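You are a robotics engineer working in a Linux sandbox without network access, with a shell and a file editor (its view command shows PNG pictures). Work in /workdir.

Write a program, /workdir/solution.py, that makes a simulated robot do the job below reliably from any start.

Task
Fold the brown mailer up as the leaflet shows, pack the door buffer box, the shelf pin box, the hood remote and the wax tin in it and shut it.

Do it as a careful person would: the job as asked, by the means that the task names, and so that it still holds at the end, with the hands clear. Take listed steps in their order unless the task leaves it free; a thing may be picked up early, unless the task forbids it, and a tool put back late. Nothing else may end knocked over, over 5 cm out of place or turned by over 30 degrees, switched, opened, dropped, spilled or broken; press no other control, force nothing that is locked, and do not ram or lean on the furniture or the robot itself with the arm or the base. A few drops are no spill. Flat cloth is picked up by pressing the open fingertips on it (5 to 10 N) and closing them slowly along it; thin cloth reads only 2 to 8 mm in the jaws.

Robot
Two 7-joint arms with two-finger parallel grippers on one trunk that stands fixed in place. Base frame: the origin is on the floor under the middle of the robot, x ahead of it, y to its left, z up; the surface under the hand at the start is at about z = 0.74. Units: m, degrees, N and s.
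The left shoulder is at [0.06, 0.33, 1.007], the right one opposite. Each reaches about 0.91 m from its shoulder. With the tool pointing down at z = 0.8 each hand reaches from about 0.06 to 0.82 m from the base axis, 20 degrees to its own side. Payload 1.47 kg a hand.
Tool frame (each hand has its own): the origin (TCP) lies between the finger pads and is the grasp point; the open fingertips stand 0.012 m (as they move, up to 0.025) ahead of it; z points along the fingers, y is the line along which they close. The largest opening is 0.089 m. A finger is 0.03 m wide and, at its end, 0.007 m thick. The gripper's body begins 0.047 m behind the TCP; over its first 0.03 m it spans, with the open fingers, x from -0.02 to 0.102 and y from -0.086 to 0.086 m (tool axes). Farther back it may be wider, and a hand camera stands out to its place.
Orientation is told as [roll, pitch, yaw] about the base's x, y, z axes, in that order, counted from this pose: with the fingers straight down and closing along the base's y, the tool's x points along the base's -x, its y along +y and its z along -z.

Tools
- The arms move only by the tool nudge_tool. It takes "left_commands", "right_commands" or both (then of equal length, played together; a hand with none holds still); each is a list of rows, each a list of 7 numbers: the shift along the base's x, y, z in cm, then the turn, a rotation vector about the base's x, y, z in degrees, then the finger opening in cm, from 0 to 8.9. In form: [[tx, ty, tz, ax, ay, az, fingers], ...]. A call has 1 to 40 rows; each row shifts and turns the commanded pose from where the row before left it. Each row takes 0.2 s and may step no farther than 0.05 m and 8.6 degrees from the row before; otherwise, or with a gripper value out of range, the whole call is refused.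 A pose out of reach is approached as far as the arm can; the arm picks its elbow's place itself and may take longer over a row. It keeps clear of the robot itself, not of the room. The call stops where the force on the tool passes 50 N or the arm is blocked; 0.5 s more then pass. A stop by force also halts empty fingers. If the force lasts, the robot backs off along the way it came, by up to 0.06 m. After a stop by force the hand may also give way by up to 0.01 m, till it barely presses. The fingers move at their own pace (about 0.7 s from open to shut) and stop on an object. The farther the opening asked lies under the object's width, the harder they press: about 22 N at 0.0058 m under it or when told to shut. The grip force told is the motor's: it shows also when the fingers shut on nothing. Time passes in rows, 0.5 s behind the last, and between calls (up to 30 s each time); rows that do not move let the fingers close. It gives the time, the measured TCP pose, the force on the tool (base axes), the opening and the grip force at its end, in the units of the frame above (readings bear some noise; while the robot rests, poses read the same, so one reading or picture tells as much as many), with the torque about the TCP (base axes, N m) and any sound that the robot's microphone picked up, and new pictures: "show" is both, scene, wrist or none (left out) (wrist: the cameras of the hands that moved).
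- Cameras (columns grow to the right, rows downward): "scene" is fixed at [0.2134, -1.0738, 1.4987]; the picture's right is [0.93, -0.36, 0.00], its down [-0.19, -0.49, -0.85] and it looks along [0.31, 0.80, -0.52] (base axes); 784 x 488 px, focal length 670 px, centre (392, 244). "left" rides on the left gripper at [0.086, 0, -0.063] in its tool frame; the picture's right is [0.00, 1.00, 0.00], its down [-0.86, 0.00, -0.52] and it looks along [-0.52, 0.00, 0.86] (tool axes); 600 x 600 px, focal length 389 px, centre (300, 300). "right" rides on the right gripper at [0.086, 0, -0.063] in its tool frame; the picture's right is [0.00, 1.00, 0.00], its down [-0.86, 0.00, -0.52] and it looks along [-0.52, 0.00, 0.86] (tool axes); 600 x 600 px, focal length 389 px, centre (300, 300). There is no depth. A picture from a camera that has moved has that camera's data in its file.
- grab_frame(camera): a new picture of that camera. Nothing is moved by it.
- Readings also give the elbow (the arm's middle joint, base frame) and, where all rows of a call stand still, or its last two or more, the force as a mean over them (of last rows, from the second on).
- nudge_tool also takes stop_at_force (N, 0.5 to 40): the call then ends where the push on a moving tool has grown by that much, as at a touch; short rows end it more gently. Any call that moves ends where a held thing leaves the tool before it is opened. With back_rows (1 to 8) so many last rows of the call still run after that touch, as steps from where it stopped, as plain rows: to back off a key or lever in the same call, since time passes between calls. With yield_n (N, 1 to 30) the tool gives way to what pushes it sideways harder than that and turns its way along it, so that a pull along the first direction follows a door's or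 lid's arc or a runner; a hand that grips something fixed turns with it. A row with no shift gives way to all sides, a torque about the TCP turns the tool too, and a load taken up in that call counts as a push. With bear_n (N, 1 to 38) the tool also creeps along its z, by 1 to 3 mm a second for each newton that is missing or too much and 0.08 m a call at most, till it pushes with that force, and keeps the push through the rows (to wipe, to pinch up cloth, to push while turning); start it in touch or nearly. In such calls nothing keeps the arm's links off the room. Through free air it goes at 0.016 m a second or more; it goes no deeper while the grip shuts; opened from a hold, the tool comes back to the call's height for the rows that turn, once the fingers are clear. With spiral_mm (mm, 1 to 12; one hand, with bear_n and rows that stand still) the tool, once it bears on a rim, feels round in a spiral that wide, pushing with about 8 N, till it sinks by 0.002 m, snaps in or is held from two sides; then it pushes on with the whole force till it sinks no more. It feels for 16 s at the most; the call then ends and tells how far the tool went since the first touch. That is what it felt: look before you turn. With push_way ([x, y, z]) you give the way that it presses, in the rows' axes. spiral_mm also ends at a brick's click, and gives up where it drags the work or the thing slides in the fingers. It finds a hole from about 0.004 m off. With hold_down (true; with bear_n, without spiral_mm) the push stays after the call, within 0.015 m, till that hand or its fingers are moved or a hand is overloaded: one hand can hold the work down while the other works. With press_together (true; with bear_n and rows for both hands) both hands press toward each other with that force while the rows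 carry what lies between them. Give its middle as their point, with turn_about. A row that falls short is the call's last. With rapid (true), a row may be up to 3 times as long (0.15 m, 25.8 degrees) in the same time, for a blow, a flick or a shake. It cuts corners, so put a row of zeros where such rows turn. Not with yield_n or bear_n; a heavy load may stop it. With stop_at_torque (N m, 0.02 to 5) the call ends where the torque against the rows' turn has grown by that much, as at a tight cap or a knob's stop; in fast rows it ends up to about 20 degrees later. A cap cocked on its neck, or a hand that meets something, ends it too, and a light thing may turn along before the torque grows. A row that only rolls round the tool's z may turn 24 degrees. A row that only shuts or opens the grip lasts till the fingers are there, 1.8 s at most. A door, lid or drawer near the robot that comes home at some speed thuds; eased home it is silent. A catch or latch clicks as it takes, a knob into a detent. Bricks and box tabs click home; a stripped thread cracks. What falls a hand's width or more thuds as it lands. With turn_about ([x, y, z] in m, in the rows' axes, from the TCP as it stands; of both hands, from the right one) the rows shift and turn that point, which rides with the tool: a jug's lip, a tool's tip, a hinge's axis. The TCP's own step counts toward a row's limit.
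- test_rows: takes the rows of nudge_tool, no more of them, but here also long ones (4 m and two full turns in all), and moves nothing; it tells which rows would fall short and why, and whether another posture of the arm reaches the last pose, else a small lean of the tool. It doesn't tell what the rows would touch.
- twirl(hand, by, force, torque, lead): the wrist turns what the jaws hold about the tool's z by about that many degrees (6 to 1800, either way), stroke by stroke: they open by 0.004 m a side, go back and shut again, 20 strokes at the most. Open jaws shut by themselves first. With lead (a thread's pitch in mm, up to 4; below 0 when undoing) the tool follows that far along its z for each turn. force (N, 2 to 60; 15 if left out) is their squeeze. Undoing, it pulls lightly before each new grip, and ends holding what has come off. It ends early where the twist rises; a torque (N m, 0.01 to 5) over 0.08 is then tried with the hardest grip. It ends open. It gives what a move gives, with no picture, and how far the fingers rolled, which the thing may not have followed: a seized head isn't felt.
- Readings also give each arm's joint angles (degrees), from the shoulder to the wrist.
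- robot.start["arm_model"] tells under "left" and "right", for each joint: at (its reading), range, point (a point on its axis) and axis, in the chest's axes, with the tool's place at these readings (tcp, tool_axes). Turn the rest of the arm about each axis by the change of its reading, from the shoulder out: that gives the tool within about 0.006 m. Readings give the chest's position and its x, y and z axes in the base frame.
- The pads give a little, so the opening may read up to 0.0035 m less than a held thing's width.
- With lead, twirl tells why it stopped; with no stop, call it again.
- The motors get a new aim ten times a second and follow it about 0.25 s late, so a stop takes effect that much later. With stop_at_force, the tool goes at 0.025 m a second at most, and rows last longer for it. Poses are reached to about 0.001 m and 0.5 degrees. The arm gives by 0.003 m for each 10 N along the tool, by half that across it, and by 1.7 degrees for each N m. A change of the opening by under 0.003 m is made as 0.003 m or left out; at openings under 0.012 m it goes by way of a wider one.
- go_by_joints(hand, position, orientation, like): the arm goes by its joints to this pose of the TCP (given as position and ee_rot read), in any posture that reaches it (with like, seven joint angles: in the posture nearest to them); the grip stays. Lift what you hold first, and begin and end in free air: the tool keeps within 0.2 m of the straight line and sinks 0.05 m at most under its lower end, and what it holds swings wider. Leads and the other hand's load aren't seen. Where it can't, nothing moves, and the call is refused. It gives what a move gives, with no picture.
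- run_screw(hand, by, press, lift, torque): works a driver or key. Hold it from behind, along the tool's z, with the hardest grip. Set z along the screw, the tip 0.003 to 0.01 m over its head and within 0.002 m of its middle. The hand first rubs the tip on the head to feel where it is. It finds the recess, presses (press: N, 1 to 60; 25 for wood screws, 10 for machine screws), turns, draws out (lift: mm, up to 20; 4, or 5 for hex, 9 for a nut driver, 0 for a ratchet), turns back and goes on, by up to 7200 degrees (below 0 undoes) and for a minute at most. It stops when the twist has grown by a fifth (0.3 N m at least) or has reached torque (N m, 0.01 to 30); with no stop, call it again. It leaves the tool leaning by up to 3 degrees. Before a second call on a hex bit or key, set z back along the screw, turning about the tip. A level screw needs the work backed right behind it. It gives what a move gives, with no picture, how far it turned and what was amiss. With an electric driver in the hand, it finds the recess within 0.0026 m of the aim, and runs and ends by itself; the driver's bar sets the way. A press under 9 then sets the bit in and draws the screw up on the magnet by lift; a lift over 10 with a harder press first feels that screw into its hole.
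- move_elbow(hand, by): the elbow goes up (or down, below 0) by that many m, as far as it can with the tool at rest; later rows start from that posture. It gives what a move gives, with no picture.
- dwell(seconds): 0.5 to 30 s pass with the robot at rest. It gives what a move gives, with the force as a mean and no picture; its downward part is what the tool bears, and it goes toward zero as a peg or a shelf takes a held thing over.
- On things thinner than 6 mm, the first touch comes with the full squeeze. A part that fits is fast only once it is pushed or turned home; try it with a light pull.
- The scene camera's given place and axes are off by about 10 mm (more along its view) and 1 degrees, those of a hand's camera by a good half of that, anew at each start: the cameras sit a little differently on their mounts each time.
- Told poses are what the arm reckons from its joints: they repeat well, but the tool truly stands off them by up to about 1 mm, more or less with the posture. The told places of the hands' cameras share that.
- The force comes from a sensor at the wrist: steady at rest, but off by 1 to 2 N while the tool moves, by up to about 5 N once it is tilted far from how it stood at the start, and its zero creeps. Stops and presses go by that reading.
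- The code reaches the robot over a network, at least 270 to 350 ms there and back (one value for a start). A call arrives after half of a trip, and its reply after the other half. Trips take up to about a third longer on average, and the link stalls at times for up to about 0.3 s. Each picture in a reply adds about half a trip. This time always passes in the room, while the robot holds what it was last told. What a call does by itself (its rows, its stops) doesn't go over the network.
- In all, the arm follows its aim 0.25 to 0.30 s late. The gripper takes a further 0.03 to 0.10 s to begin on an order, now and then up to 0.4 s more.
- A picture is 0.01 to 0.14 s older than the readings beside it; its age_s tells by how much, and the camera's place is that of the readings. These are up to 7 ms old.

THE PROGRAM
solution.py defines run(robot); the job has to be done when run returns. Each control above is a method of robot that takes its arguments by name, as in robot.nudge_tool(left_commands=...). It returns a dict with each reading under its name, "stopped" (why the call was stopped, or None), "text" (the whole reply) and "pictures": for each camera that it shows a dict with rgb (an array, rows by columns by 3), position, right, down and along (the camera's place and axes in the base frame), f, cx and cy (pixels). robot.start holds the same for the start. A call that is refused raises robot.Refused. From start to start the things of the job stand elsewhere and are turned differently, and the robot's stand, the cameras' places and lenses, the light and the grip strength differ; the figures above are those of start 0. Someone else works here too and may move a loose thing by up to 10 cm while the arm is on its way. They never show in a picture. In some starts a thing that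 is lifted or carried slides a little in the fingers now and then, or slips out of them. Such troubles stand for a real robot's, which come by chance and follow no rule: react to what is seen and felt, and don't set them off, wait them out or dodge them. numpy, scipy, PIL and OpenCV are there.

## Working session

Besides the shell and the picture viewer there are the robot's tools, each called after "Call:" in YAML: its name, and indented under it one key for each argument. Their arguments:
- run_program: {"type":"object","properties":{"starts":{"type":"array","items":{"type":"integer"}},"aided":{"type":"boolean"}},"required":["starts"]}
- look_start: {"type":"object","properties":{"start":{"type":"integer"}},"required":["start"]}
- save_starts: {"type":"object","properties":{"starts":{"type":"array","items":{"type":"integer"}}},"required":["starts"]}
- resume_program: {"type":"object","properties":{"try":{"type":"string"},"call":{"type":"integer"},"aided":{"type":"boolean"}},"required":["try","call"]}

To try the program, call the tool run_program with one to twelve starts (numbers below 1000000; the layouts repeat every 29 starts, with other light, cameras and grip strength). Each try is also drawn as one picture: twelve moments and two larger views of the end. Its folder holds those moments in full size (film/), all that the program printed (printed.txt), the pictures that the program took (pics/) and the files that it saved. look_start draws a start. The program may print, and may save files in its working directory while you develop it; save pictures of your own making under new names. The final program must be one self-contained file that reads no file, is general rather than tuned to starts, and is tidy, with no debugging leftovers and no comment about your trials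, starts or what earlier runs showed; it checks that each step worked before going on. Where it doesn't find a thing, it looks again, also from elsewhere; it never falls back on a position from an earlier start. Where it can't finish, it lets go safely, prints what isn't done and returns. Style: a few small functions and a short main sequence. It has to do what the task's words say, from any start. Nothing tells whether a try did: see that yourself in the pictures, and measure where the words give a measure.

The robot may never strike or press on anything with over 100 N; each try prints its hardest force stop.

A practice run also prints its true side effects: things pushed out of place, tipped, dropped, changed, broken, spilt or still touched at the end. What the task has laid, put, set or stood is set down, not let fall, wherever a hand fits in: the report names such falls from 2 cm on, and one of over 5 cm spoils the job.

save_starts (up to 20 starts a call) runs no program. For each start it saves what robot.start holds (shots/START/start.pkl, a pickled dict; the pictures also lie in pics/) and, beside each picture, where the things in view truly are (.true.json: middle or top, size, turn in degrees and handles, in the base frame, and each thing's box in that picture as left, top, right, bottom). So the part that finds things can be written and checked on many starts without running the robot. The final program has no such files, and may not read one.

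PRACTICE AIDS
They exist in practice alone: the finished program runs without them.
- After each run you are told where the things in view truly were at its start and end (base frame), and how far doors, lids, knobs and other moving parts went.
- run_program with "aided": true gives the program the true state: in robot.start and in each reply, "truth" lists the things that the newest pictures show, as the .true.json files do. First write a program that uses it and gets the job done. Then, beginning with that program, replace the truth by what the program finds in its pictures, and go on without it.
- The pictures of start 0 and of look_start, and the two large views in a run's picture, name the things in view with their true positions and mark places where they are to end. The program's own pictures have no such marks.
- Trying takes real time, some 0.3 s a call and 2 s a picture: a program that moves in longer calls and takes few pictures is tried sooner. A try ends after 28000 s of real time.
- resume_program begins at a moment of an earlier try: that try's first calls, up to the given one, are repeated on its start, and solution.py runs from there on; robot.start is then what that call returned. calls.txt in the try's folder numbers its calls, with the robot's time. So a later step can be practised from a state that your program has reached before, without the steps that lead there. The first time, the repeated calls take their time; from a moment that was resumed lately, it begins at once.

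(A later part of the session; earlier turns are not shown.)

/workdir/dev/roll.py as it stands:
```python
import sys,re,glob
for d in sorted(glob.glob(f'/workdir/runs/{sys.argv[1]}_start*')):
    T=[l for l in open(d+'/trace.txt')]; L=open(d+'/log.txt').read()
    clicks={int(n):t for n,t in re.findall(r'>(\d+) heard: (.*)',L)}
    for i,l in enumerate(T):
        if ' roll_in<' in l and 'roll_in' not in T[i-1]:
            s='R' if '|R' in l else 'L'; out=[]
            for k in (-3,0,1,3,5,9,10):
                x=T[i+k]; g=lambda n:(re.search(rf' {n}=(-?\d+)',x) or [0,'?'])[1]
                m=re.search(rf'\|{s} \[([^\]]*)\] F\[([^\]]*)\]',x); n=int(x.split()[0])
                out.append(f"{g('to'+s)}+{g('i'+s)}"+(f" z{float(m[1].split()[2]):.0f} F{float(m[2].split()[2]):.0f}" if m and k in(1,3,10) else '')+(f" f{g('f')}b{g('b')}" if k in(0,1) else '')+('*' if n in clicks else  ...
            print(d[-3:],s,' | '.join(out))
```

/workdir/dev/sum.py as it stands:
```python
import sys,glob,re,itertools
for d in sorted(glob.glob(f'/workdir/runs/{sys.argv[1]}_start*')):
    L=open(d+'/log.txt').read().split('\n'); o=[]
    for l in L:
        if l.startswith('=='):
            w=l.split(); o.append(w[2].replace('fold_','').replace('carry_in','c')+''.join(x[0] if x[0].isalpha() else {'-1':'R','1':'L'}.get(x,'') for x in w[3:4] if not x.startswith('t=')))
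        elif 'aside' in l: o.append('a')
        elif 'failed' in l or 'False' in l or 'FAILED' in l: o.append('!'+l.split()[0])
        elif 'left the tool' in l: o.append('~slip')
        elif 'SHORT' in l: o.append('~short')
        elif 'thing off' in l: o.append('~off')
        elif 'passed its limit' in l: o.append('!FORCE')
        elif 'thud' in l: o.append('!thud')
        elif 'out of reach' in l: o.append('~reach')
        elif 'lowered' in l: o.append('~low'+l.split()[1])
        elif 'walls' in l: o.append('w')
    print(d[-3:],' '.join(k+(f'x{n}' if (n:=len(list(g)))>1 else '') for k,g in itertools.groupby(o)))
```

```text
truly, at the start (base frame, m): brown mailer middle [0.51, 0.035, 0.741], turned -99.0 degrees; door buffer box middle [0.775, -0.165, 0.748], turned 95.0 degrees; brown mailer inside top [0.514, 0.034, 0.743], turned -99.0 degrees; shelf pin box middle [0.487, 0.358, 0.749], turned -75.0 degrees; hood remote middle [0.636, -0.237, 0.748], turned 44.0 degrees; wax tin middle [0.701, 0.195, 0.749], turned -161.0 degrees; brown mailer left front ear middle [0.441, 0.169, 0.741], turned to -0.0 degrees (shut 90.0, open 0.0); brown mailer right wall top middle [0.485, -0.128, 0.741], turned to 0.0 degrees (shut 90.0, open 0.0); brown mailer right inner wall middle [0.479, -0.162, 0.741], turned to 0.0 degrees (shut 90.0, open 0.0); brown mailer left outer wall middle [0.53, 0.163, 0.741], turned to -0.0 degrees (shut 90.0, open 0.0); brown mailer right outer wall middle [0.49, -0.093, 0.741], turned to -0.0 degrees (shut 90.0, open 0.0); brown mailer left wall top middle [0.536, 0.198, 0.741], turned to 0.0 degrees (shut 90.0, open 0.0); brown mailer right front ear middle [0.403, -0.071, 0.741], turned to -0.0 degrees (shut 90.0, open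 0.0); brown mailer front wall middle [0.421, 0.049, 0.741], turned to 0.0 degrees (shut 90.0, open 0.0); brown mailer left inner wall middle [0.541, 0.232, 0.741], turned to 0.0 degrees (shut 90.0, open 0.0); brown mailer right back ear middle [0.58, -0.098, 0.741], turned to 0.0 degrees (shut 90.0, open 0.0)
truly, at the end (base frame, m): brown mailer middle [0.486, 0.032, 0.741], turned -89.0 degrees; brown mailer right wall top middle [0.487, -0.063, 0.804], turned to 93.0 degrees (shut 90.0, open 0.0); brown mailer right outer wall middle [0.487, -0.066, 0.773], turned to 89.6 degrees (shut 90.0, open 0.0); brown mailer right lid wing middle [0.487, -0.055, 0.779], turned to 89.0 degrees (shut 90.0, open 0.0); brown mailer right inner wall middle [0.487, -0.059, 0.773], turned to 86.4 degrees (shut 90.0, open 0.0); brown mailer lid middle [0.486, 0.032, 0.803], turned to 90.4 degrees (shut 90.0, open 0.0); brown mailer left wall top middle [0.485, 0.127, 0.804], turned to 90.9 degrees (shut 90.0, open 0.0); brown mailer tuck flap middle [0.43, 0.032, 0.773], turned to 89.2 degrees (shut 90.0, open 0.0); brown mailer front wall middle [0.427, 0.032, 0.773], turned to 89.2 degrees (shut 90.0, open 0.0); brown mailer back wall middle [0.544, 0.033, 0.773], turned to 91.2 degrees (shut 90.0, open 0.0); brown mailer left lid wing middle [0.485, 0.12, 0.78], turned to 89.0 degrees (shut 90.0, open 0.0); brown mailer left outer wall middle [0.485, 0.131, 0.773], turned to 89.6 degrees (shut 90.0, open 0.0); brown mailer left inner wall middle [0.485, 0.124, 0.773], turned to 88.4 degrees (shut 90.0, open 0.0)
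truly, parts that move: brown mailer left front ear turns from 90 (shut) to 0 (open) degrees: -0 at the start, -3.1 to 135.2 on the way, 89.5 at the end; brown mailer right wall top turns from 90 (shut) to 0 (open) degrees: 0 at the start, -0.1 to 98.3 on the way, 93 at the end; brown mailer right inner wall turns from 90 (shut) to 0 (open) degrees: 0 at the start, 0 to 110.4 on the way, 86.4 at the end; brown mailer left outer wall turns from 90 (shut) to 0 (open) degrees: -0 at the start, -0.3 to 90.4 on the way, 89.6 at the end; brown mailer right outer wall turns from 90 (shut) to 0 (open) degrees: -0 at the start, -0 to 90.4 on the way, 89.6 at the end; brown mailer left wall top turns from 90 (shut) to 0 (open) degrees: 0 at the start, -0.1 to 98.3 on the way, 90.9 at the end; brown mailer right front ear turns from 90 (shut) to 0 (open) degrees: -0 at the start, -3.1 to 136.3 on the way, 89.5 at the end; brown mailer front wall turns from 90 (shut) to 0 (open) degrees: 0 at the start, 0 to 136.6 on the way, 89.2 at the end
DONE

start 678: the program ran to its end; ended at 1241 s after 481 calls; force stops 0; side effects: none; picture: runs/094_start678/film.png
truly, at the start (base frame, m): brown mailer middle [0.558, -0.044, 0.741], turned -106.0 degrees; door buffer box middle [0.725, -0.304, 0.748], turned 145.0 degrees; brown mailer inside top [0.562, -0.045, 0.743], turned -106.0 degrees; shelf pin box middle [0.835, 0.205, 0.749], turned -15.0 degrees; hood remote middle [0.597, -0.361, 0.748], turned -70.0 degrees; wax tin middle [0.473, 0.245, 0.749], turned -75.0 degrees; brown mailer right inner wall middle [0.504, -0.235, 0.741], turned to 0.0 degrees (shut 90.0, open 0.0); brown mailer right wall top middle [0.513, -0.202, 0.741], turned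 to 0.0 degrees (shut 90.0, open 0.0); brown mailer right back ear middle [0.611, -0.185, 0.741], turned to 0.0 degrees (shut 90.0, open 0.0); brown mailer right outer wall middle [0.523, -0.169, 0.741], turned to -0.0 degrees (shut 90.0, open 0.0); brown mailer right lid wing middle [0.701, -0.199, 0.741], turned to 0.0 degrees (shut 90.0, open 0.0); brown mailer right front ear middle [0.439, -0.136, 0.741], turned to -0.0 degrees (shut 90.0, open 0.0); brown mailer left front ear middle [0.506, 0.097, 0.741], turned to -0.0 degrees (shut 90.0, open 0.0); brown mailer back wall middle [0.645, -0.069, 0.741], turned to -0.0 degrees (shut 90.0, open 0.0); brown mailer front wall middle [0.471, -0.019, 0.741], turned to 0.0 degrees (shut 90.0, open 0.0); brown mailer left outer wall middle [0.594, 0.081, 0.741], turned to -0.0 degrees (shut 90.0, open 0.0)
truly, at the end (base frame, m): brown mailer right wall top middle [0.49, -0.141, 0.804], turned to 92.9 degrees (shut 90.0, open 0.0); brown mailer right outer wall middle [0.491, -0.144, 0.773], turned to 89.6 degrees (shut 90.0, open 0.0); brown mailer right lid wing middle [0.491, -0.133, 0.779], turned to 89.0 degrees (shut 90.0, open 0.0); brown mailer right inner wall middle [0.49, -0.137, 0.773], turned to 86.4 degrees (shut 90.0, open 0.0); brown mailer lid middle [0.489, -0.045, 0.802], turned to 91.3 degrees (shut 90.0, open 0.0); brown mailer left wall top middle [0.487, 0.05, 0.805], turned to 87.7 degrees (shut 90.0, open 0.0); brown mailer front wall middle [0.43, -0.046, 0.773], turned to 89.3 degrees (shut 90.0, open 0.0); brown mailer tuck flap middle [0.433, -0.046, 0.772], turned to 88.3 degrees (shut 90.0, open 0.0); brown mailer back wall middle [0.547, -0.044, 0.773], turned to 91.0 degrees (shut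 90.0, open 0.0); brown mailer left outer wall middle [0.487, 0.053, 0.773], turned to 89.6 degrees (shut 90.0, open 0.0); brown mailer left lid wing middle [0.488, 0.042, 0.779], turned to 89.1 degrees (shut 90.0, open 0.0); brown mailer left inner wall middle [0.487, 0.046, 0.774], turned to 91.7 degrees (shut 90.0, open 0.0)
truly, parts that move: brown mailer right inner wall turns from 90 (shut) to 0 (open) degrees: 0 at the start, 0 to 109.4 on the way, 86.4 at the end; brown mailer right wall top turns from 90 (shut) to 0 (open) degrees: 0 at the start, -0.4 to 98.1 on the way, 92.9 at the end; brown mailer right back ear turns from 90 (shut) to 0 (open) degrees: 0 at the start, -1.1 to 132.3 on the way, 89.5 at the end; brown mailer right outer wall turns from 90 (shut) to 0 (open) degrees: -0 at the start, -0 to 90.4 on the way, 89.6 at the end; brown mailer right lid wing turns from 90 (shut) to 0 (open) degrees: 0 at the start, -1.1 to 163 on the way, 89 at the end; brown mailer right front ear turns from 90 (shut) to 0 (open) degrees: -0 at the start, -1.8 to 135.5 on the way, 89.5 at the end; brown mailer left front ear turns from 90 (shut) to 0 (open) degrees: -0 at the start, -1.8 to 134 on the way, 89.5 at the end; brown mailer back wall turns from 90 (shut) to 0 (open) degrees: -0 at the start, -0 to 91 on the way, 91 at the end
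DONE

start 679: the program ran to its end; ended at 1157 s after 447 calls; force stops 0; side effects: none; picture: runs/094_start679/film.png
truly, at the start (base frame, m): brown mailer middle [0.524, 0.02, 0.741], turned -84.0 degrees; door buffer box middle [0.565, -0.295, 0.748], turned 115.0 degrees; brown mailer inside top [0.528, 0.02, 0.743], turned -84.0 degrees; shelf pin box middle [0.659, 0.27, 0.749], turned 62.0 degrees; hood remote middle [0.778, -0.258, 0.748], turned 92.0 degrees; wax tin middle [0.596, 0.382, 0.749], turned -95.0 degrees; brown mailer left wall top middle [0.507, 0.184, 0.741], turned to 0.0 degrees (shut 90.0, open 0.0); brown mailer left outer wall middle [0.511, 0.149, 0.741], turned to -0.0 degrees (shut 90.0, open 0.0); brown mailer left inner wall middle [0.504, 0.218, 0.741], turned to 0.0 degrees (shut 90.0, open 0.0); brown mailer left front ear middle [0.423, 0.131, 0.741], turned to -0.0 degrees (shut 90.0, open 0.0); brown mailer left back ear middle [0.6, 0.15, 0.741], turned to 0.0 degrees (shut 90.0, open 0.0); brown mailer front wall middle [0.434, 0.011, 0.741], turned to 0.0 degrees (shut 90.0, open 0.0); brown mailer back wall middle [0.614, 0.029, 0.741], turned to -0.0 degrees (shut 90.0, open 0.0); brown mailer left lid wing middle [0.692, 0.148, 0.741], turned to 0.0 degrees (shut 90.0, open 0.0); brown mailer right front ear middle [0.448, -0.11, 0.741], turned to -0.0 degrees (shut 90.0, open 0.0); brown mailer right inner wall middle [0.545, -0.178, 0.741], turned to 0.0 degrees (shut 90.0, open 0.0)
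truly, at the end (base frame, m): brown mailer right wall top middle [0.491, -0.075, 0.804], turned to 92.9 degrees (shut 90.0, open 0.0); brown mailer right outer wall middle [0.491, -0.079, 0.773], turned to 89.6 degrees (shut 90.0, open 0.0); brown mailer right lid wing middle [0.492, -0.068, 0.78], turned to 89.0 degrees (shut 90.0, open 0.0); brown mailer right inner wall middle [0.491, -0.072, 0.773], turned to 86.4 degrees (shut 90.0, open 0.0); brown mailer lid middle [0.488, 0.02, 0.803], turned to 90.6 degrees (shut 90.0, open 0.0); brown mailer left wall top middle [0.484, 0.115, 0.804], turned to 91.3 degrees (shut 90.0, open 0.0); brown mailer tuck flap middle [0.431, 0.018, 0.774], turned to 89.1 degrees (shut 90.0, open 0.0); brown mailer front wall middle [0.428, 0.017, 0.773], turned to 89.5 degrees (shut 90.0, open 0.0); brown mailer back wall middle [0.546, 0.022, 0.773], turned to 90.8 degrees (shut 90.0, open 0.0); brown mailer left lid wing middle [0.485, 0.107, 0.78], turned to 89.0 degrees (shut 90.0, open 0.0); brown mailer left outer wall middle [0.484, 0.118, 0.773], turned to 89.6 degrees (shut 90.0, open 0.0); brown mailer left inner wall middle [0.484, 0.111, 0.773], turned to 88.0 degrees (shut 90.0, open 0.0)
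truly, parts that move: brown mailer left wall top turns from 90 (shut) to 0 (open) degrees: 0 at the start, -0.7 to 98.2 on the way, 91.3 at the end; brown mailer left outer wall turns from 90 (shut) to 0 (open) degrees: -0 at the start, -0 to 90.4 on the way, 89.6 at the end; brown mailer left inner wall turns from 90 (shut) to 0 (open) degrees: 0 at the start, 0 to 108.2 on the way, 88 at the end; brown mailer left front ear turns from 90 (shut) to 0 (open) degrees: -0 at the start, -1.6 to 135.4 on the way, 89.5 at the end; brown mailer left back ear turns from 90 (shut) to 0 (open) degrees: 0 at the start, -2.3 to 133 on the way, 89.5 at the end; brown mailer front wall turns from 90 (shut) to 0 (open) degrees: 0 at the start, 0 to 135.4 on the way, 89.5 at the end; brown mailer back wall turns from 90 (shut) to 0 (open) degrees: -0 at the start, -0 to 90.8 on the way, 90.8 at the end; brown mailer left lid wing turns from 90 (shut) to 0 (open) degrees: 0 at the start, 0 to 166.4 on the way, 89 at the end
DONE

start 682: the program ran to its end; ended at 1253 s after 484 calls; force stops 0; side effects: none; picture: runs/094_start682/film.png
truly, at the start (base frame, m): brown mailer middle [0.544, 0.028, 0.741], turned -92.0 degrees; door buffer box middle [0.768, -0.259, 0.748], turned 37.0 degrees; brown mailer inside top [0.548, 0.028, 0.743], turned -92.0 degrees; shelf pin box middle [0.66, 0.297, 0.749], turned -99.0 degrees; hood remote middle [0.787, -0.135, 0.748], turned 121.0 degrees; wax tin middle [0.789, 0.283, 0.749], turned -147.0 degrees; brown mailer left inner wall middle [0.551, 0.227, 0.741], turned to 0.0 degrees (shut 90.0, open 0.0); brown mailer left wall top middle [0.55, 0.193, 0.741], turned to 0.0 degrees (shut 90.0, open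 0.0); brown mailer left outer wall middle [0.549, 0.158, 0.741], turned to -0.0 degrees (shut 90.0, open 0.0); brown mailer left front ear middle [0.459, 0.152, 0.741], turned to -0.0 degrees (shut 90.0, open 0.0); brown mailer left back ear middle [0.637, 0.146, 0.741], turned to 0.0 degrees (shut 90.0, open 0.0); brown mailer left lid wing middle [0.728, 0.132, 0.741], turned to 0.0 degrees (shut 90.0, open 0.0); brown mailer front wall middle [0.454, 0.031, 0.741], turned to 0.0 degrees (shut 90.0, open 0.0); brown mailer back wall middle [0.634, 0.025, 0.741], turned to -0.0 degrees (shut 90.0, open 0.0); brown mailer lid middle [0.723, 0.022, 0.741], turned to -0.0 degrees (shut 90.0, open 0.0)
truly, at the end (base frame, m): brown mailer right wall top middle [0.491, -0.069, 0.804], turned to 92.8 degrees (shut 90.0, open 0.0); brown mailer right outer wall middle [0.492, -0.072, 0.773], turned to 89.6 degrees (shut 90.0, open 0.0); brown mailer right lid wing middle [0.492, -0.061, 0.78], turned to 89.0 degrees (shut 90.0, open 0.0); brown mailer right inner wall middle [0.491, -0.065, 0.773], turned to 86.5 degrees (shut 90.0, open 0.0); brown mailer lid middle [0.489, 0.026, 0.803], turned to 90.9 degrees (shut 90.0, open 0.0); brown mailer left wall top middle [0.485, 0.122, 0.804], turned to 92.5 degrees (shut 90.0, open 0.0); brown mailer tuck flap middle [0.432, 0.025, 0.773], turned to 88.7 degrees (shut 90.0, open 0.0); brown mailer front wall middle [0.429, 0.025, 0.773], turned to 89.5 degrees (shut 90.0, open 0.0); brown mailer back wall middle [0.547, 0.028, 0.773], turned to 90.6 degrees (shut 90.0, open 0.0); brown mailer left lid wing middle [0.486, 0.114, 0.78], turned to 89.0 degrees (shut 90.0, open 0.0); brown mailer left outer wall middle [0.485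, 0.125, 0.773], turned to 89.6 degrees (shut 90.0, open 0.0); brown mailer left inner wall middle [0.485, 0.118, 0.773], turned to 86.9 degrees (shut 90.0, open 0.0)
truly, parts that move: brown mailer left inner wall turns from 90 (shut) to 0 (open) degrees: 0 at the start, 0 to 109 on the way, 86.9 at the end; brown mailer left wall top turns from 90 (shut) to 0 (open) degrees: 0 at the start, -0.9 to 98.9 on the way, 92.5 at the end; brown mailer left outer wall turns from 90 (shut) to 0 (open) degrees: -0 at the start, -0.1 to 90.4 on the way, 89.6 at the end; brown mailer left front ear turns from 90 (shut) to 0 (open) degrees: -0 at the start, -2.7 to 139.1 on the way, 89.5 at the end; brown mailer left back ear turns from 90 (shut) to 0 (open) degrees: 0 at the start, -2.3 to 133.9 on the way, 89.5 at the end; brown mailer left lid wing turns from 90 (shut) to 0 (open) degrees: 0 at the start, 0 to 165.1 on the way, 89 at the end; brown mailer front wall turns from 90 (shut) to 0 (open) degrees: 0 at the start, 0 to 136.2 on the way, 89.5 at the end; brown mailer back wall turns from 90 (shut) to 0 (open) degrees: -0 at the start, -0 to 90.6 on the way, 90.6 at the end
DONE

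start 686: the program ran to its end; ended at 1380 s after 538 calls; force stops 0; side effects: none; picture: runs/094_start686/film.png
truly, at the start (base frame, m): brown mailer middle [0.516, 0.009, 0.741], turned -106.0 degrees; door buffer box middle [0.564, -0.283, 0.748], turned -31.0 degrees; brown mailer inside top [0.52, 0.008, 0.743], turned -106.0 degrees; shelf pin box middle [0.519, 0.371, 0.749], turned -179.0 degrees; hood remote middle [0.833, -0.191, 0.748], turned -49.0 degrees; wax tin middle [0.588, 0.299, 0.749], turned 160.0 degrees; brown mailer left front ear middle [0.463, 0.15, 0.741], turned to -0.0 degrees (shut 90.0, open 0.0); brown mailer left inner wall middle [0.57, 0.201, 0.741], turned to 0.0 degrees (shut 90.0, open 0.0); brown mailer left wall top middle [0.561, 0.168, 0.741], turned to 0.0 degrees (shut 90.0, open 0.0); brown mailer left outer wall middle [0.551, 0.135, 0.741], turned to -0.0 degrees (shut 90.0, open 0.0); brown mailer front wall middle [0.43, 0.034, 0.741], turned to 0.0 degrees (shut 90.0, open 0.0); brown mailer left back ear middle [0.635, 0.102, 0.741], turned to 0.0 degrees (shut 90.0, open 0.0); brown mailer right front ear middle [0.398, -0.083, 0.741], turned to -0.0 degrees (shut 90.0, open 0.0); brown mailer right wall top middle [0.472, -0.149, 0.741], turned to 0.0 degrees (shut 90.0, open 0.0); brown mailer right outer wall middle [0.481, -0.116, 0.741], turned to -0.0 degrees (shut 90.0, open 0.0); brown mailer right inner wall middle [0.463, -0.182, 0.741], turned to 0.0 degrees (shut 90.0, open 0.0)
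truly, at the end (base frame, m): brown mailer right wall top middle [0.485, -0.089, 0.804], turned to 93.3 degrees (shut 90.0, open 0.0); brown mailer right outer wall middle [0.485, -0.092, 0.773], turned to 89.6 degrees (shut 90.0, open 0.0); brown mailer right lid wing middle [0.486, -0.081, 0.779], turned to 89.0 degrees (shut 90.0, open 0.0); brown mailer right inner wall middle [0.485, -0.085, 0.773], turned to 86.1 degrees (shut 90.0, open 0.0); brown mailer lid middle [0.486, 0.006, 0.803], turned to 91.1 degrees (shut 90.0, open 0.0); brown mailer left wall top middle [0.485, 0.101, 0.804], turned to 94.7 degrees (shut 90.0, open 0.0); brown mailer tuck flap middle [0.429, 0.006, 0.773], turned to 88.5 degrees (shut 90.0, open 0.0); brown mailer front wall middle [0.425, 0.006, 0.773], turned to 89.5 degrees (shut 90.0, open 0.0); brown mailer back wall middle [0.543, 0.006, 0.773], turned to 90.7 degrees (shut 90.0, open 0.0); brown mailer left lid wing middle [0.486, 0.094, 0.779], turned to 88.2 degrees (shut 90.0, open 0.0); brown mailer left outer wall middle [0.485, 0.105, 0.773], turned to 89.6 degrees (shut 90.0, open 0.0); brown mailer left inner wall middle [0.485, 0.098, 0.773], turned to 85.5 degrees (shut 90.0, open 0.0)
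truly, parts that move: brown mailer left front ear turns from 90 (shut) to 0 (open) degrees: -0 at the start, -2.1 to 135.4 on the way, 89.5 at the end; brown mailer left inner wall turns from 90 (shut) to 0 (open) degrees: 0 at the start, 0 to 108.3 on the way, 85.5 at the end; brown mailer left wall top turns from 90 (shut) to 0 (open) degrees: 0 at the start, -0.1 to 98.2 on the way, 94.7 at the end; brown mailer left outer wall turns from 90 (shut) to 0 (open) degrees: -0 at the start, -0.1 to 90.4 on the way, 89.6 at the end; brown mailer front wall turns from 90 (shut) to 0 (open) degrees: 0 at the start, 0 to 135.7 on the way, 89.5 at the end; brown mailer left back ear turns from 90 (shut) to 0 (open) degrees: 0 at the start, -2.4 to 134 on the way, 89.5 at the end; brown mailer right front ear turns from 90 (shut) to 0 (open) degrees: -0 at the start, -2.1 to 138.8 on the way, 89.5 at the end; brown mailer right wall top turns from 90 (shut) to 0 (open) degrees: 0 at the start, -0.1 to 94.3 on the way, 93.3 at the end
DONE

start 687: the program ran to its end; ended at 1210 s after 458 calls; force stops 0; side effects: none; picture: runs/094_start687/film.png
truly, at the start (base frame, m): brown mailer middle [0.572, 0.03, 0.741], turned -57.0 degrees; door buffer box middle [0.594, -0.308, 0.748], turned 4.0 degrees; brown mailer inside top [0.575, 0.032, 0.743], turned -57.0 degrees; shelf pin box middle [0.724, 0.306, 0.749], turned -48.0 degrees; hood remote middle [0.764, -0.203, 0.748], turned -152.0 degrees; wax tin middle [0.575, 0.267, 0.749], turned 145.0 degrees; brown mailer left inner wall middle [0.464, 0.198, 0.741], turned to 0.0 degrees (shut 90.0, open 0.0); brown mailer left wall top middle [0.483, 0.169, 0.741], turned to 0.0 degrees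 (shut 90.0, open 0.0); brown mailer left outer wall middle [0.502, 0.139, 0.741], turned to -0.0 degrees (shut 90.0, open 0.0); brown mailer left front ear middle [0.431, 0.084, 0.741], turned to -0.0 degrees (shut 90.0, open 0.0); brown mailer left back ear middle [0.581, 0.18, 0.741], turned to 0.0 degrees (shut 90.0, open 0.0); brown mailer left lid wing middle [0.664, 0.22, 0.741], turned to 0.0 degrees (shut 90.0, open 0.0); brown mailer right front ear middle [0.562, -0.12, 0.741], turned to -0.0 degrees (shut 90.0, open 0.0); brown mailer front wall middle [0.496, -0.019, 0.741], turned to 0.0 degrees (shut 90.0, open 0.0); brown mailer back wall middle [0.648, 0.079, 0.741], turned to -0.0 degrees (shut 90.0, open 0.0); brown mailer lid middle [0.723, 0.127, 0.741], turned to -0.0 degrees (shut 90.0, open 0.0)
truly, at the end (base frame, m): brown mailer right wall top middle [0.493, -0.068, 0.804], turned to 93.8 degrees (shut 90.0, open 0.0); brown mailer right outer wall middle [0.493, -0.071, 0.773], turned to 89.6 degrees (shut 90.0, open 0.0); brown mailer right lid wing middle [0.494, -0.06, 0.779], turned to 89.0 degrees (shut 90.0, open 0.0); brown mailer right inner wall middle [0.493, -0.064, 0.773], turned to 85.6 degrees (shut 90.0, open 0.0); brown mailer lid middle [0.491, 0.028, 0.803], turned to 90.9 degrees (shut 90.0, open 0.0); brown mailer left wall top middle [0.487, 0.123, 0.804], turned to 91.3 degrees (shut 90.0, open 0.0); brown mailer tuck flap middle [0.434, 0.026, 0.773], turned to 88.7 degrees (shut 90.0, open 0.0); brown mailer front wall middle [0.431, 0.026, 0.773], turned to 89.5 degrees (shut 90.0, open 0.0); brown mailer back wall middle [0.549, 0.029, 0.773], turned to 90.8 degrees (shut 90.0, open 0.0); brown mailer left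 lid wing middle [0.488, 0.115, 0.779], turned to 89.0 degrees (shut 90.0, open 0.0); brown mailer left outer wall middle [0.487, 0.126, 0.773], turned to 89.6 degrees (shut 90.0, open 0.0); brown mailer left inner wall middle [0.487, 0.119, 0.773], turned to 88.0 degrees (shut 90.0, open 0.0)
truly, parts that move: brown mailer left inner wall turns from 90 (shut) to 0 (open) degrees: 0 at the start, 0 to 108.2 on the way, 88 at the end; brown mailer left wall top turns from 90 (shut) to 0 (open) degrees: 0 at the start, -0.8 to 98.2 on the way, 91.3 at the end; brown mailer left outer wall turns from 90 (shut) to 0 (open) degrees: -0 at the start, -0 to 90.4 on the way, 89.6 at the end; brown mailer left front ear turns from 90 (shut) to 0 (open) degrees: -0 at the start, -2.5 to 136.1 on the way, 89.5 at the end; brown mailer left back ear turns from 90 (shut) to 0 (open) degrees: 0 at the start, -2.3 to 133.3 on the way, 89.5 at the end; brown mailer left lid wing turns from 90 (shut) to 0 (open) degrees: 0 at the start, -0.1 to 166.4 on the way, 89 at the end; brown mailer right front ear turns from 90 (shut) to 0 (open) degrees: -0 at the start, -2.5 to 136.1 on the way, 89.5 at the end; brown mailer front wall turns from 90 (shut) to 0 (open) degrees: 0 at the start, 0 to 136.1 on the way, 89.5 at the end
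DONE
```

```bash
cd /workdir; python3 dev/sum.py 094; python3 dev/roll.py 094 | head -60
```

```text
667 drag a front lift_backx2 back earsR earsL sideR wx4 sideL ~shortx2 ch cd cs ~low-4.4 cw wingR wingL crease_tuck shut_lid
668 drag ax2 drag front lift_back back earsR earsL sideR wx8 ~shortx2 sideL ~shortx2 ch cd cs ~low-5.3 cw wingR wingL crease_tuck shut_lid
669 drag ax2 dragx2 front lift_back back earsR earsL sideR ~slip wx4 !roll_inx4 sideR wx4 sideL ch cd cs ~slip cs ~low-5.7 cw ~slip cw pull_outL ~slip cw wingR wingL crease_tuck shut_lid
670 drag ax2 drag front lift_back back earsR earsL sideR wx4 sideL ch ~slip ch cd cs ~low-6.0 cw ~low2.6 wingR wingL crease_tuck shut_lid
672 drag a drag front lift_back back earsR earsL sideR wx4 sideL ch cd cs ~low-7.2 cw wingR wingL crease_tuck shut_lid
674 ~off drag a ~offx3 front a lift_back back earsR earsL sideR wx7 sideL ~shortx2 ch ~offx2 cd ~low5.4 cs ~low-5.6 cw wingR wingL crease_tuck shut_lid
675 drag ax3 drag front lift_back back earsR earsL sideR wx4 sideL ~shortx2 ch cd cs ~low-6.0 cw wingR wingL crease_tuck shut_lid
678 drag ax2 drag front lift_back back earsR earsL sideR wx4 sideL ~shortx2 ch ~slip ch pull_outR cd cs ~low-5.2 cw wingR wingL crease_tuck shut_lid
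679 ~off drag ax2 front lift_back back earsR earsL sideR wx3 sideL ~shortx2 ch cd ~slip cd cs ~low-5.9 cw wingR wingL crease_tuck shut_lid
682 drag ax3 front lift_back back earsR earsL sideR wx4 sideL ch cd cs a cs ~low-4.7 cw wingR wingL crease_tuck shut_lid
686 drag ax2 drag front lift_back back earsR earsL sideR wx4 !roll_inx4 sideR wx4 sideL ~shortx2 ch cd cs ~low-6.1 cw wingR wingL crease_tuck shut_lid
687 drag ax2 drag front lift_back back earsR earsL sideR wx4 sideL ~shortx2 ch cd cs ~low-6.3 cw wingR wingL crease_tuck shut_lid
667 R 93+22 | 98+61 f90b87 | 70+110 z16 F6 f91b85 | 70+110 z16 F26 | 70+109 | 70+109 | 94+86 z65 F41*
667 L 88+21 | 98+61 f89b87 | 71+109 z17 F6 f89b87 | 72+108 z17 F20 | 75+104 | 76+103 | 81+98 z66 F26*
668 R 99+20 | 98+56 f88b89 | 71+109 z16 F5 f88b90 | 72+108 z15 F24 | 76+103 | 77+102 | 94+86 z65 F35*
668 L 97+19 | 98+58 f88b88 | 72+108 z15 F2 f88b88 | 74+107 z15 F20 | 76+103 | 78+101 | 92+89 z65 F32*
669 R 97+23 | 98+59 f89b86 | 70+111 z15 F6 f91b86 | 70+110 z15 F26 | 69+110 | 54+65 | 46+74 z65 F40
669 R 47+65 | 71+87 f91b87 | 69+111 z14 F1 f91b86 | 70+110 z14 F22 | 69+110 | 53+66 | 48+72 z65 F38
669 R 48+66 | 72+88 f91b87 | 69+111 z14 F3 f91b87 | 70+111 z14 F24 | 69+109 | 53+65 | 45+75 z65 F39
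669 R 47+66 | 72+88 f91b86 | 69+111 z15 F4 f91b86 | 69+111 z15 F21 | 65+94 | 53+65 | 46+74 z65 F35
669 R 47+? | 70+87 f87b87 | 71+109 z16 F3 f88b87 | 72+108 z16 F22 | 74+105 | 75+104 | 94+87 z65 F35*
669 L 96+23 | 98+59 f88b88 | 72+108 z16 F4 f88b88 | 73+107 z16 F23 | 76+103 | 79+100 | 86+94 z65 F38*
670 R 99+24 | 98+58 f90b88 | 70+111 z15 F5 f91b86 | 70+110 z13 F22 | 77+102 | 80+99* | 94+86 z65 F41
670 L 99+23 | 98+58 f88b88 | 72+108 z15 F3 f88b88 | 74+107 z15 F20 | 76+103 | 81+99* | 90+90 z66 F32
672 R 99+22 | 98+58 f90b86 | 70+110 z16 F5 f91b86 | 76+105 z14 F21 | 80+99 | 81+98* | 94+86 z65 F38
672 L 94+22 | 98+58 f88b88 | 71+110 z16 F3 f88b88 | 71+109 z15 F18 | 74+105 | 79+100 | 88+92 z65 F30*
674 R 99+22 | 98+58 f90b88 | 70+110 z15 F6 f91b86 | 70+110 z14 F22 | 77+102 | 78+101 | 94+86 z65 F40*
674 L 95+20 | 98+61 f88b87 | 72+108 z17 F5 f88b87 | 78+102 z16 F22 | 80+99* | 80+99 | 82+97 z66 F36
675 R 95+20 | 98+60 f90b88 | 70+110 z15 F5 f91b87 | 73+107 z15 F22 | 80+99 | 80+99 | 94+86 z65 F36
675 L 95+23 | 98+60 f88b87 | 71+109 z16 F4 f88b87 | 72+108 z16 F25 | 75+104 | 80+100 | 92+88 z65 F38*
678 R 97+23 | 98+58 f88b86 | 71+109 z16 F6 f91b87 | 73+108 z15 F26 | 76+103 | 80+99* | 94+86 z65 F40
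678 L 93+23 | 98+59 f88b88 | 72+108 z17 F4 f88b88 | 73+107 z16 F21 | 75+104 | 78+102 | 83+96 z65 F31*
679 R 99+23 | 98+58 f89b88 | 70+110 z16 F5 f91b89 | 70+110 z16 F22 | 74+105 | 79+100 | 92+88 z65 F34*
679 L 96+22 | 98+61 f88b88 | 72+108 z17 F7 f88b88 | 80+100 z16 F23* | 81+98 | 81+98 | 92+88 z65 F39
682 R 99+20 | 98+60 f89b87 | 70+110 z15 F4 f91b87 | 70+110 z15 F23 | 77+102 | 81+99* | 94+86 z65 F36
682 L 99+24 | 98+58 f89b87 | 71+109 z16 F5 f89b87 | 72+108 z16 F26 | 76+104 | 81+98* | 94+87 z65 F42
686 R 89+21 | 93+66 f89b85 | 70+110 z16 F4 f91b85 | 70+110 z15 F24 | 69+110 | 52+66 | 46+73 z66 F36
686 R 47+64 | 71+89 f91b86 | 69+111 z14 F0 f91b85 | 69+111 z14 F20 | 65+95 | 52+66 | 42+77 z66 F36
686 R 46+66 | 70+90 f91b85 | 70+111 z14 F0 f91b86 | 70+111 z14 F19 | 68+92 | 52+67 | 43+77 z66 F36
686 R 46+66 | 70+89 f91b87 | 70+111 z13 F0 f91b87 | 70+110 z13 F17 | 64+96 | 52+67 | 44+75 z65 F35
686 R 46+? | 70+90 f88b87 | 70+110 z15 F1 f89b87 | 70+110 z15 F21 | 72+107 | 73+106 | 92+88 z65 F33*
686 L 92+20 | 98+61 f88b87 | 72+108 z17 F4 f88b87 | 74+106 z17 F24 | 76+103 | 77+102 | 92+89 z65 F36*
687 R 99+23 | 98+58 f90b87 | 70+110 z15 F5 f91b88 | 70+110 z15 F22 | 70+109 | 70+109 | 73+106 z67 F37
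687 L 97+22 | 98+59 f88b88 | 72+108 z16 F5 f88b88 | 73+108 z16 F26 | 76+104 | 77+102 | 90+91 z65 F35*
```

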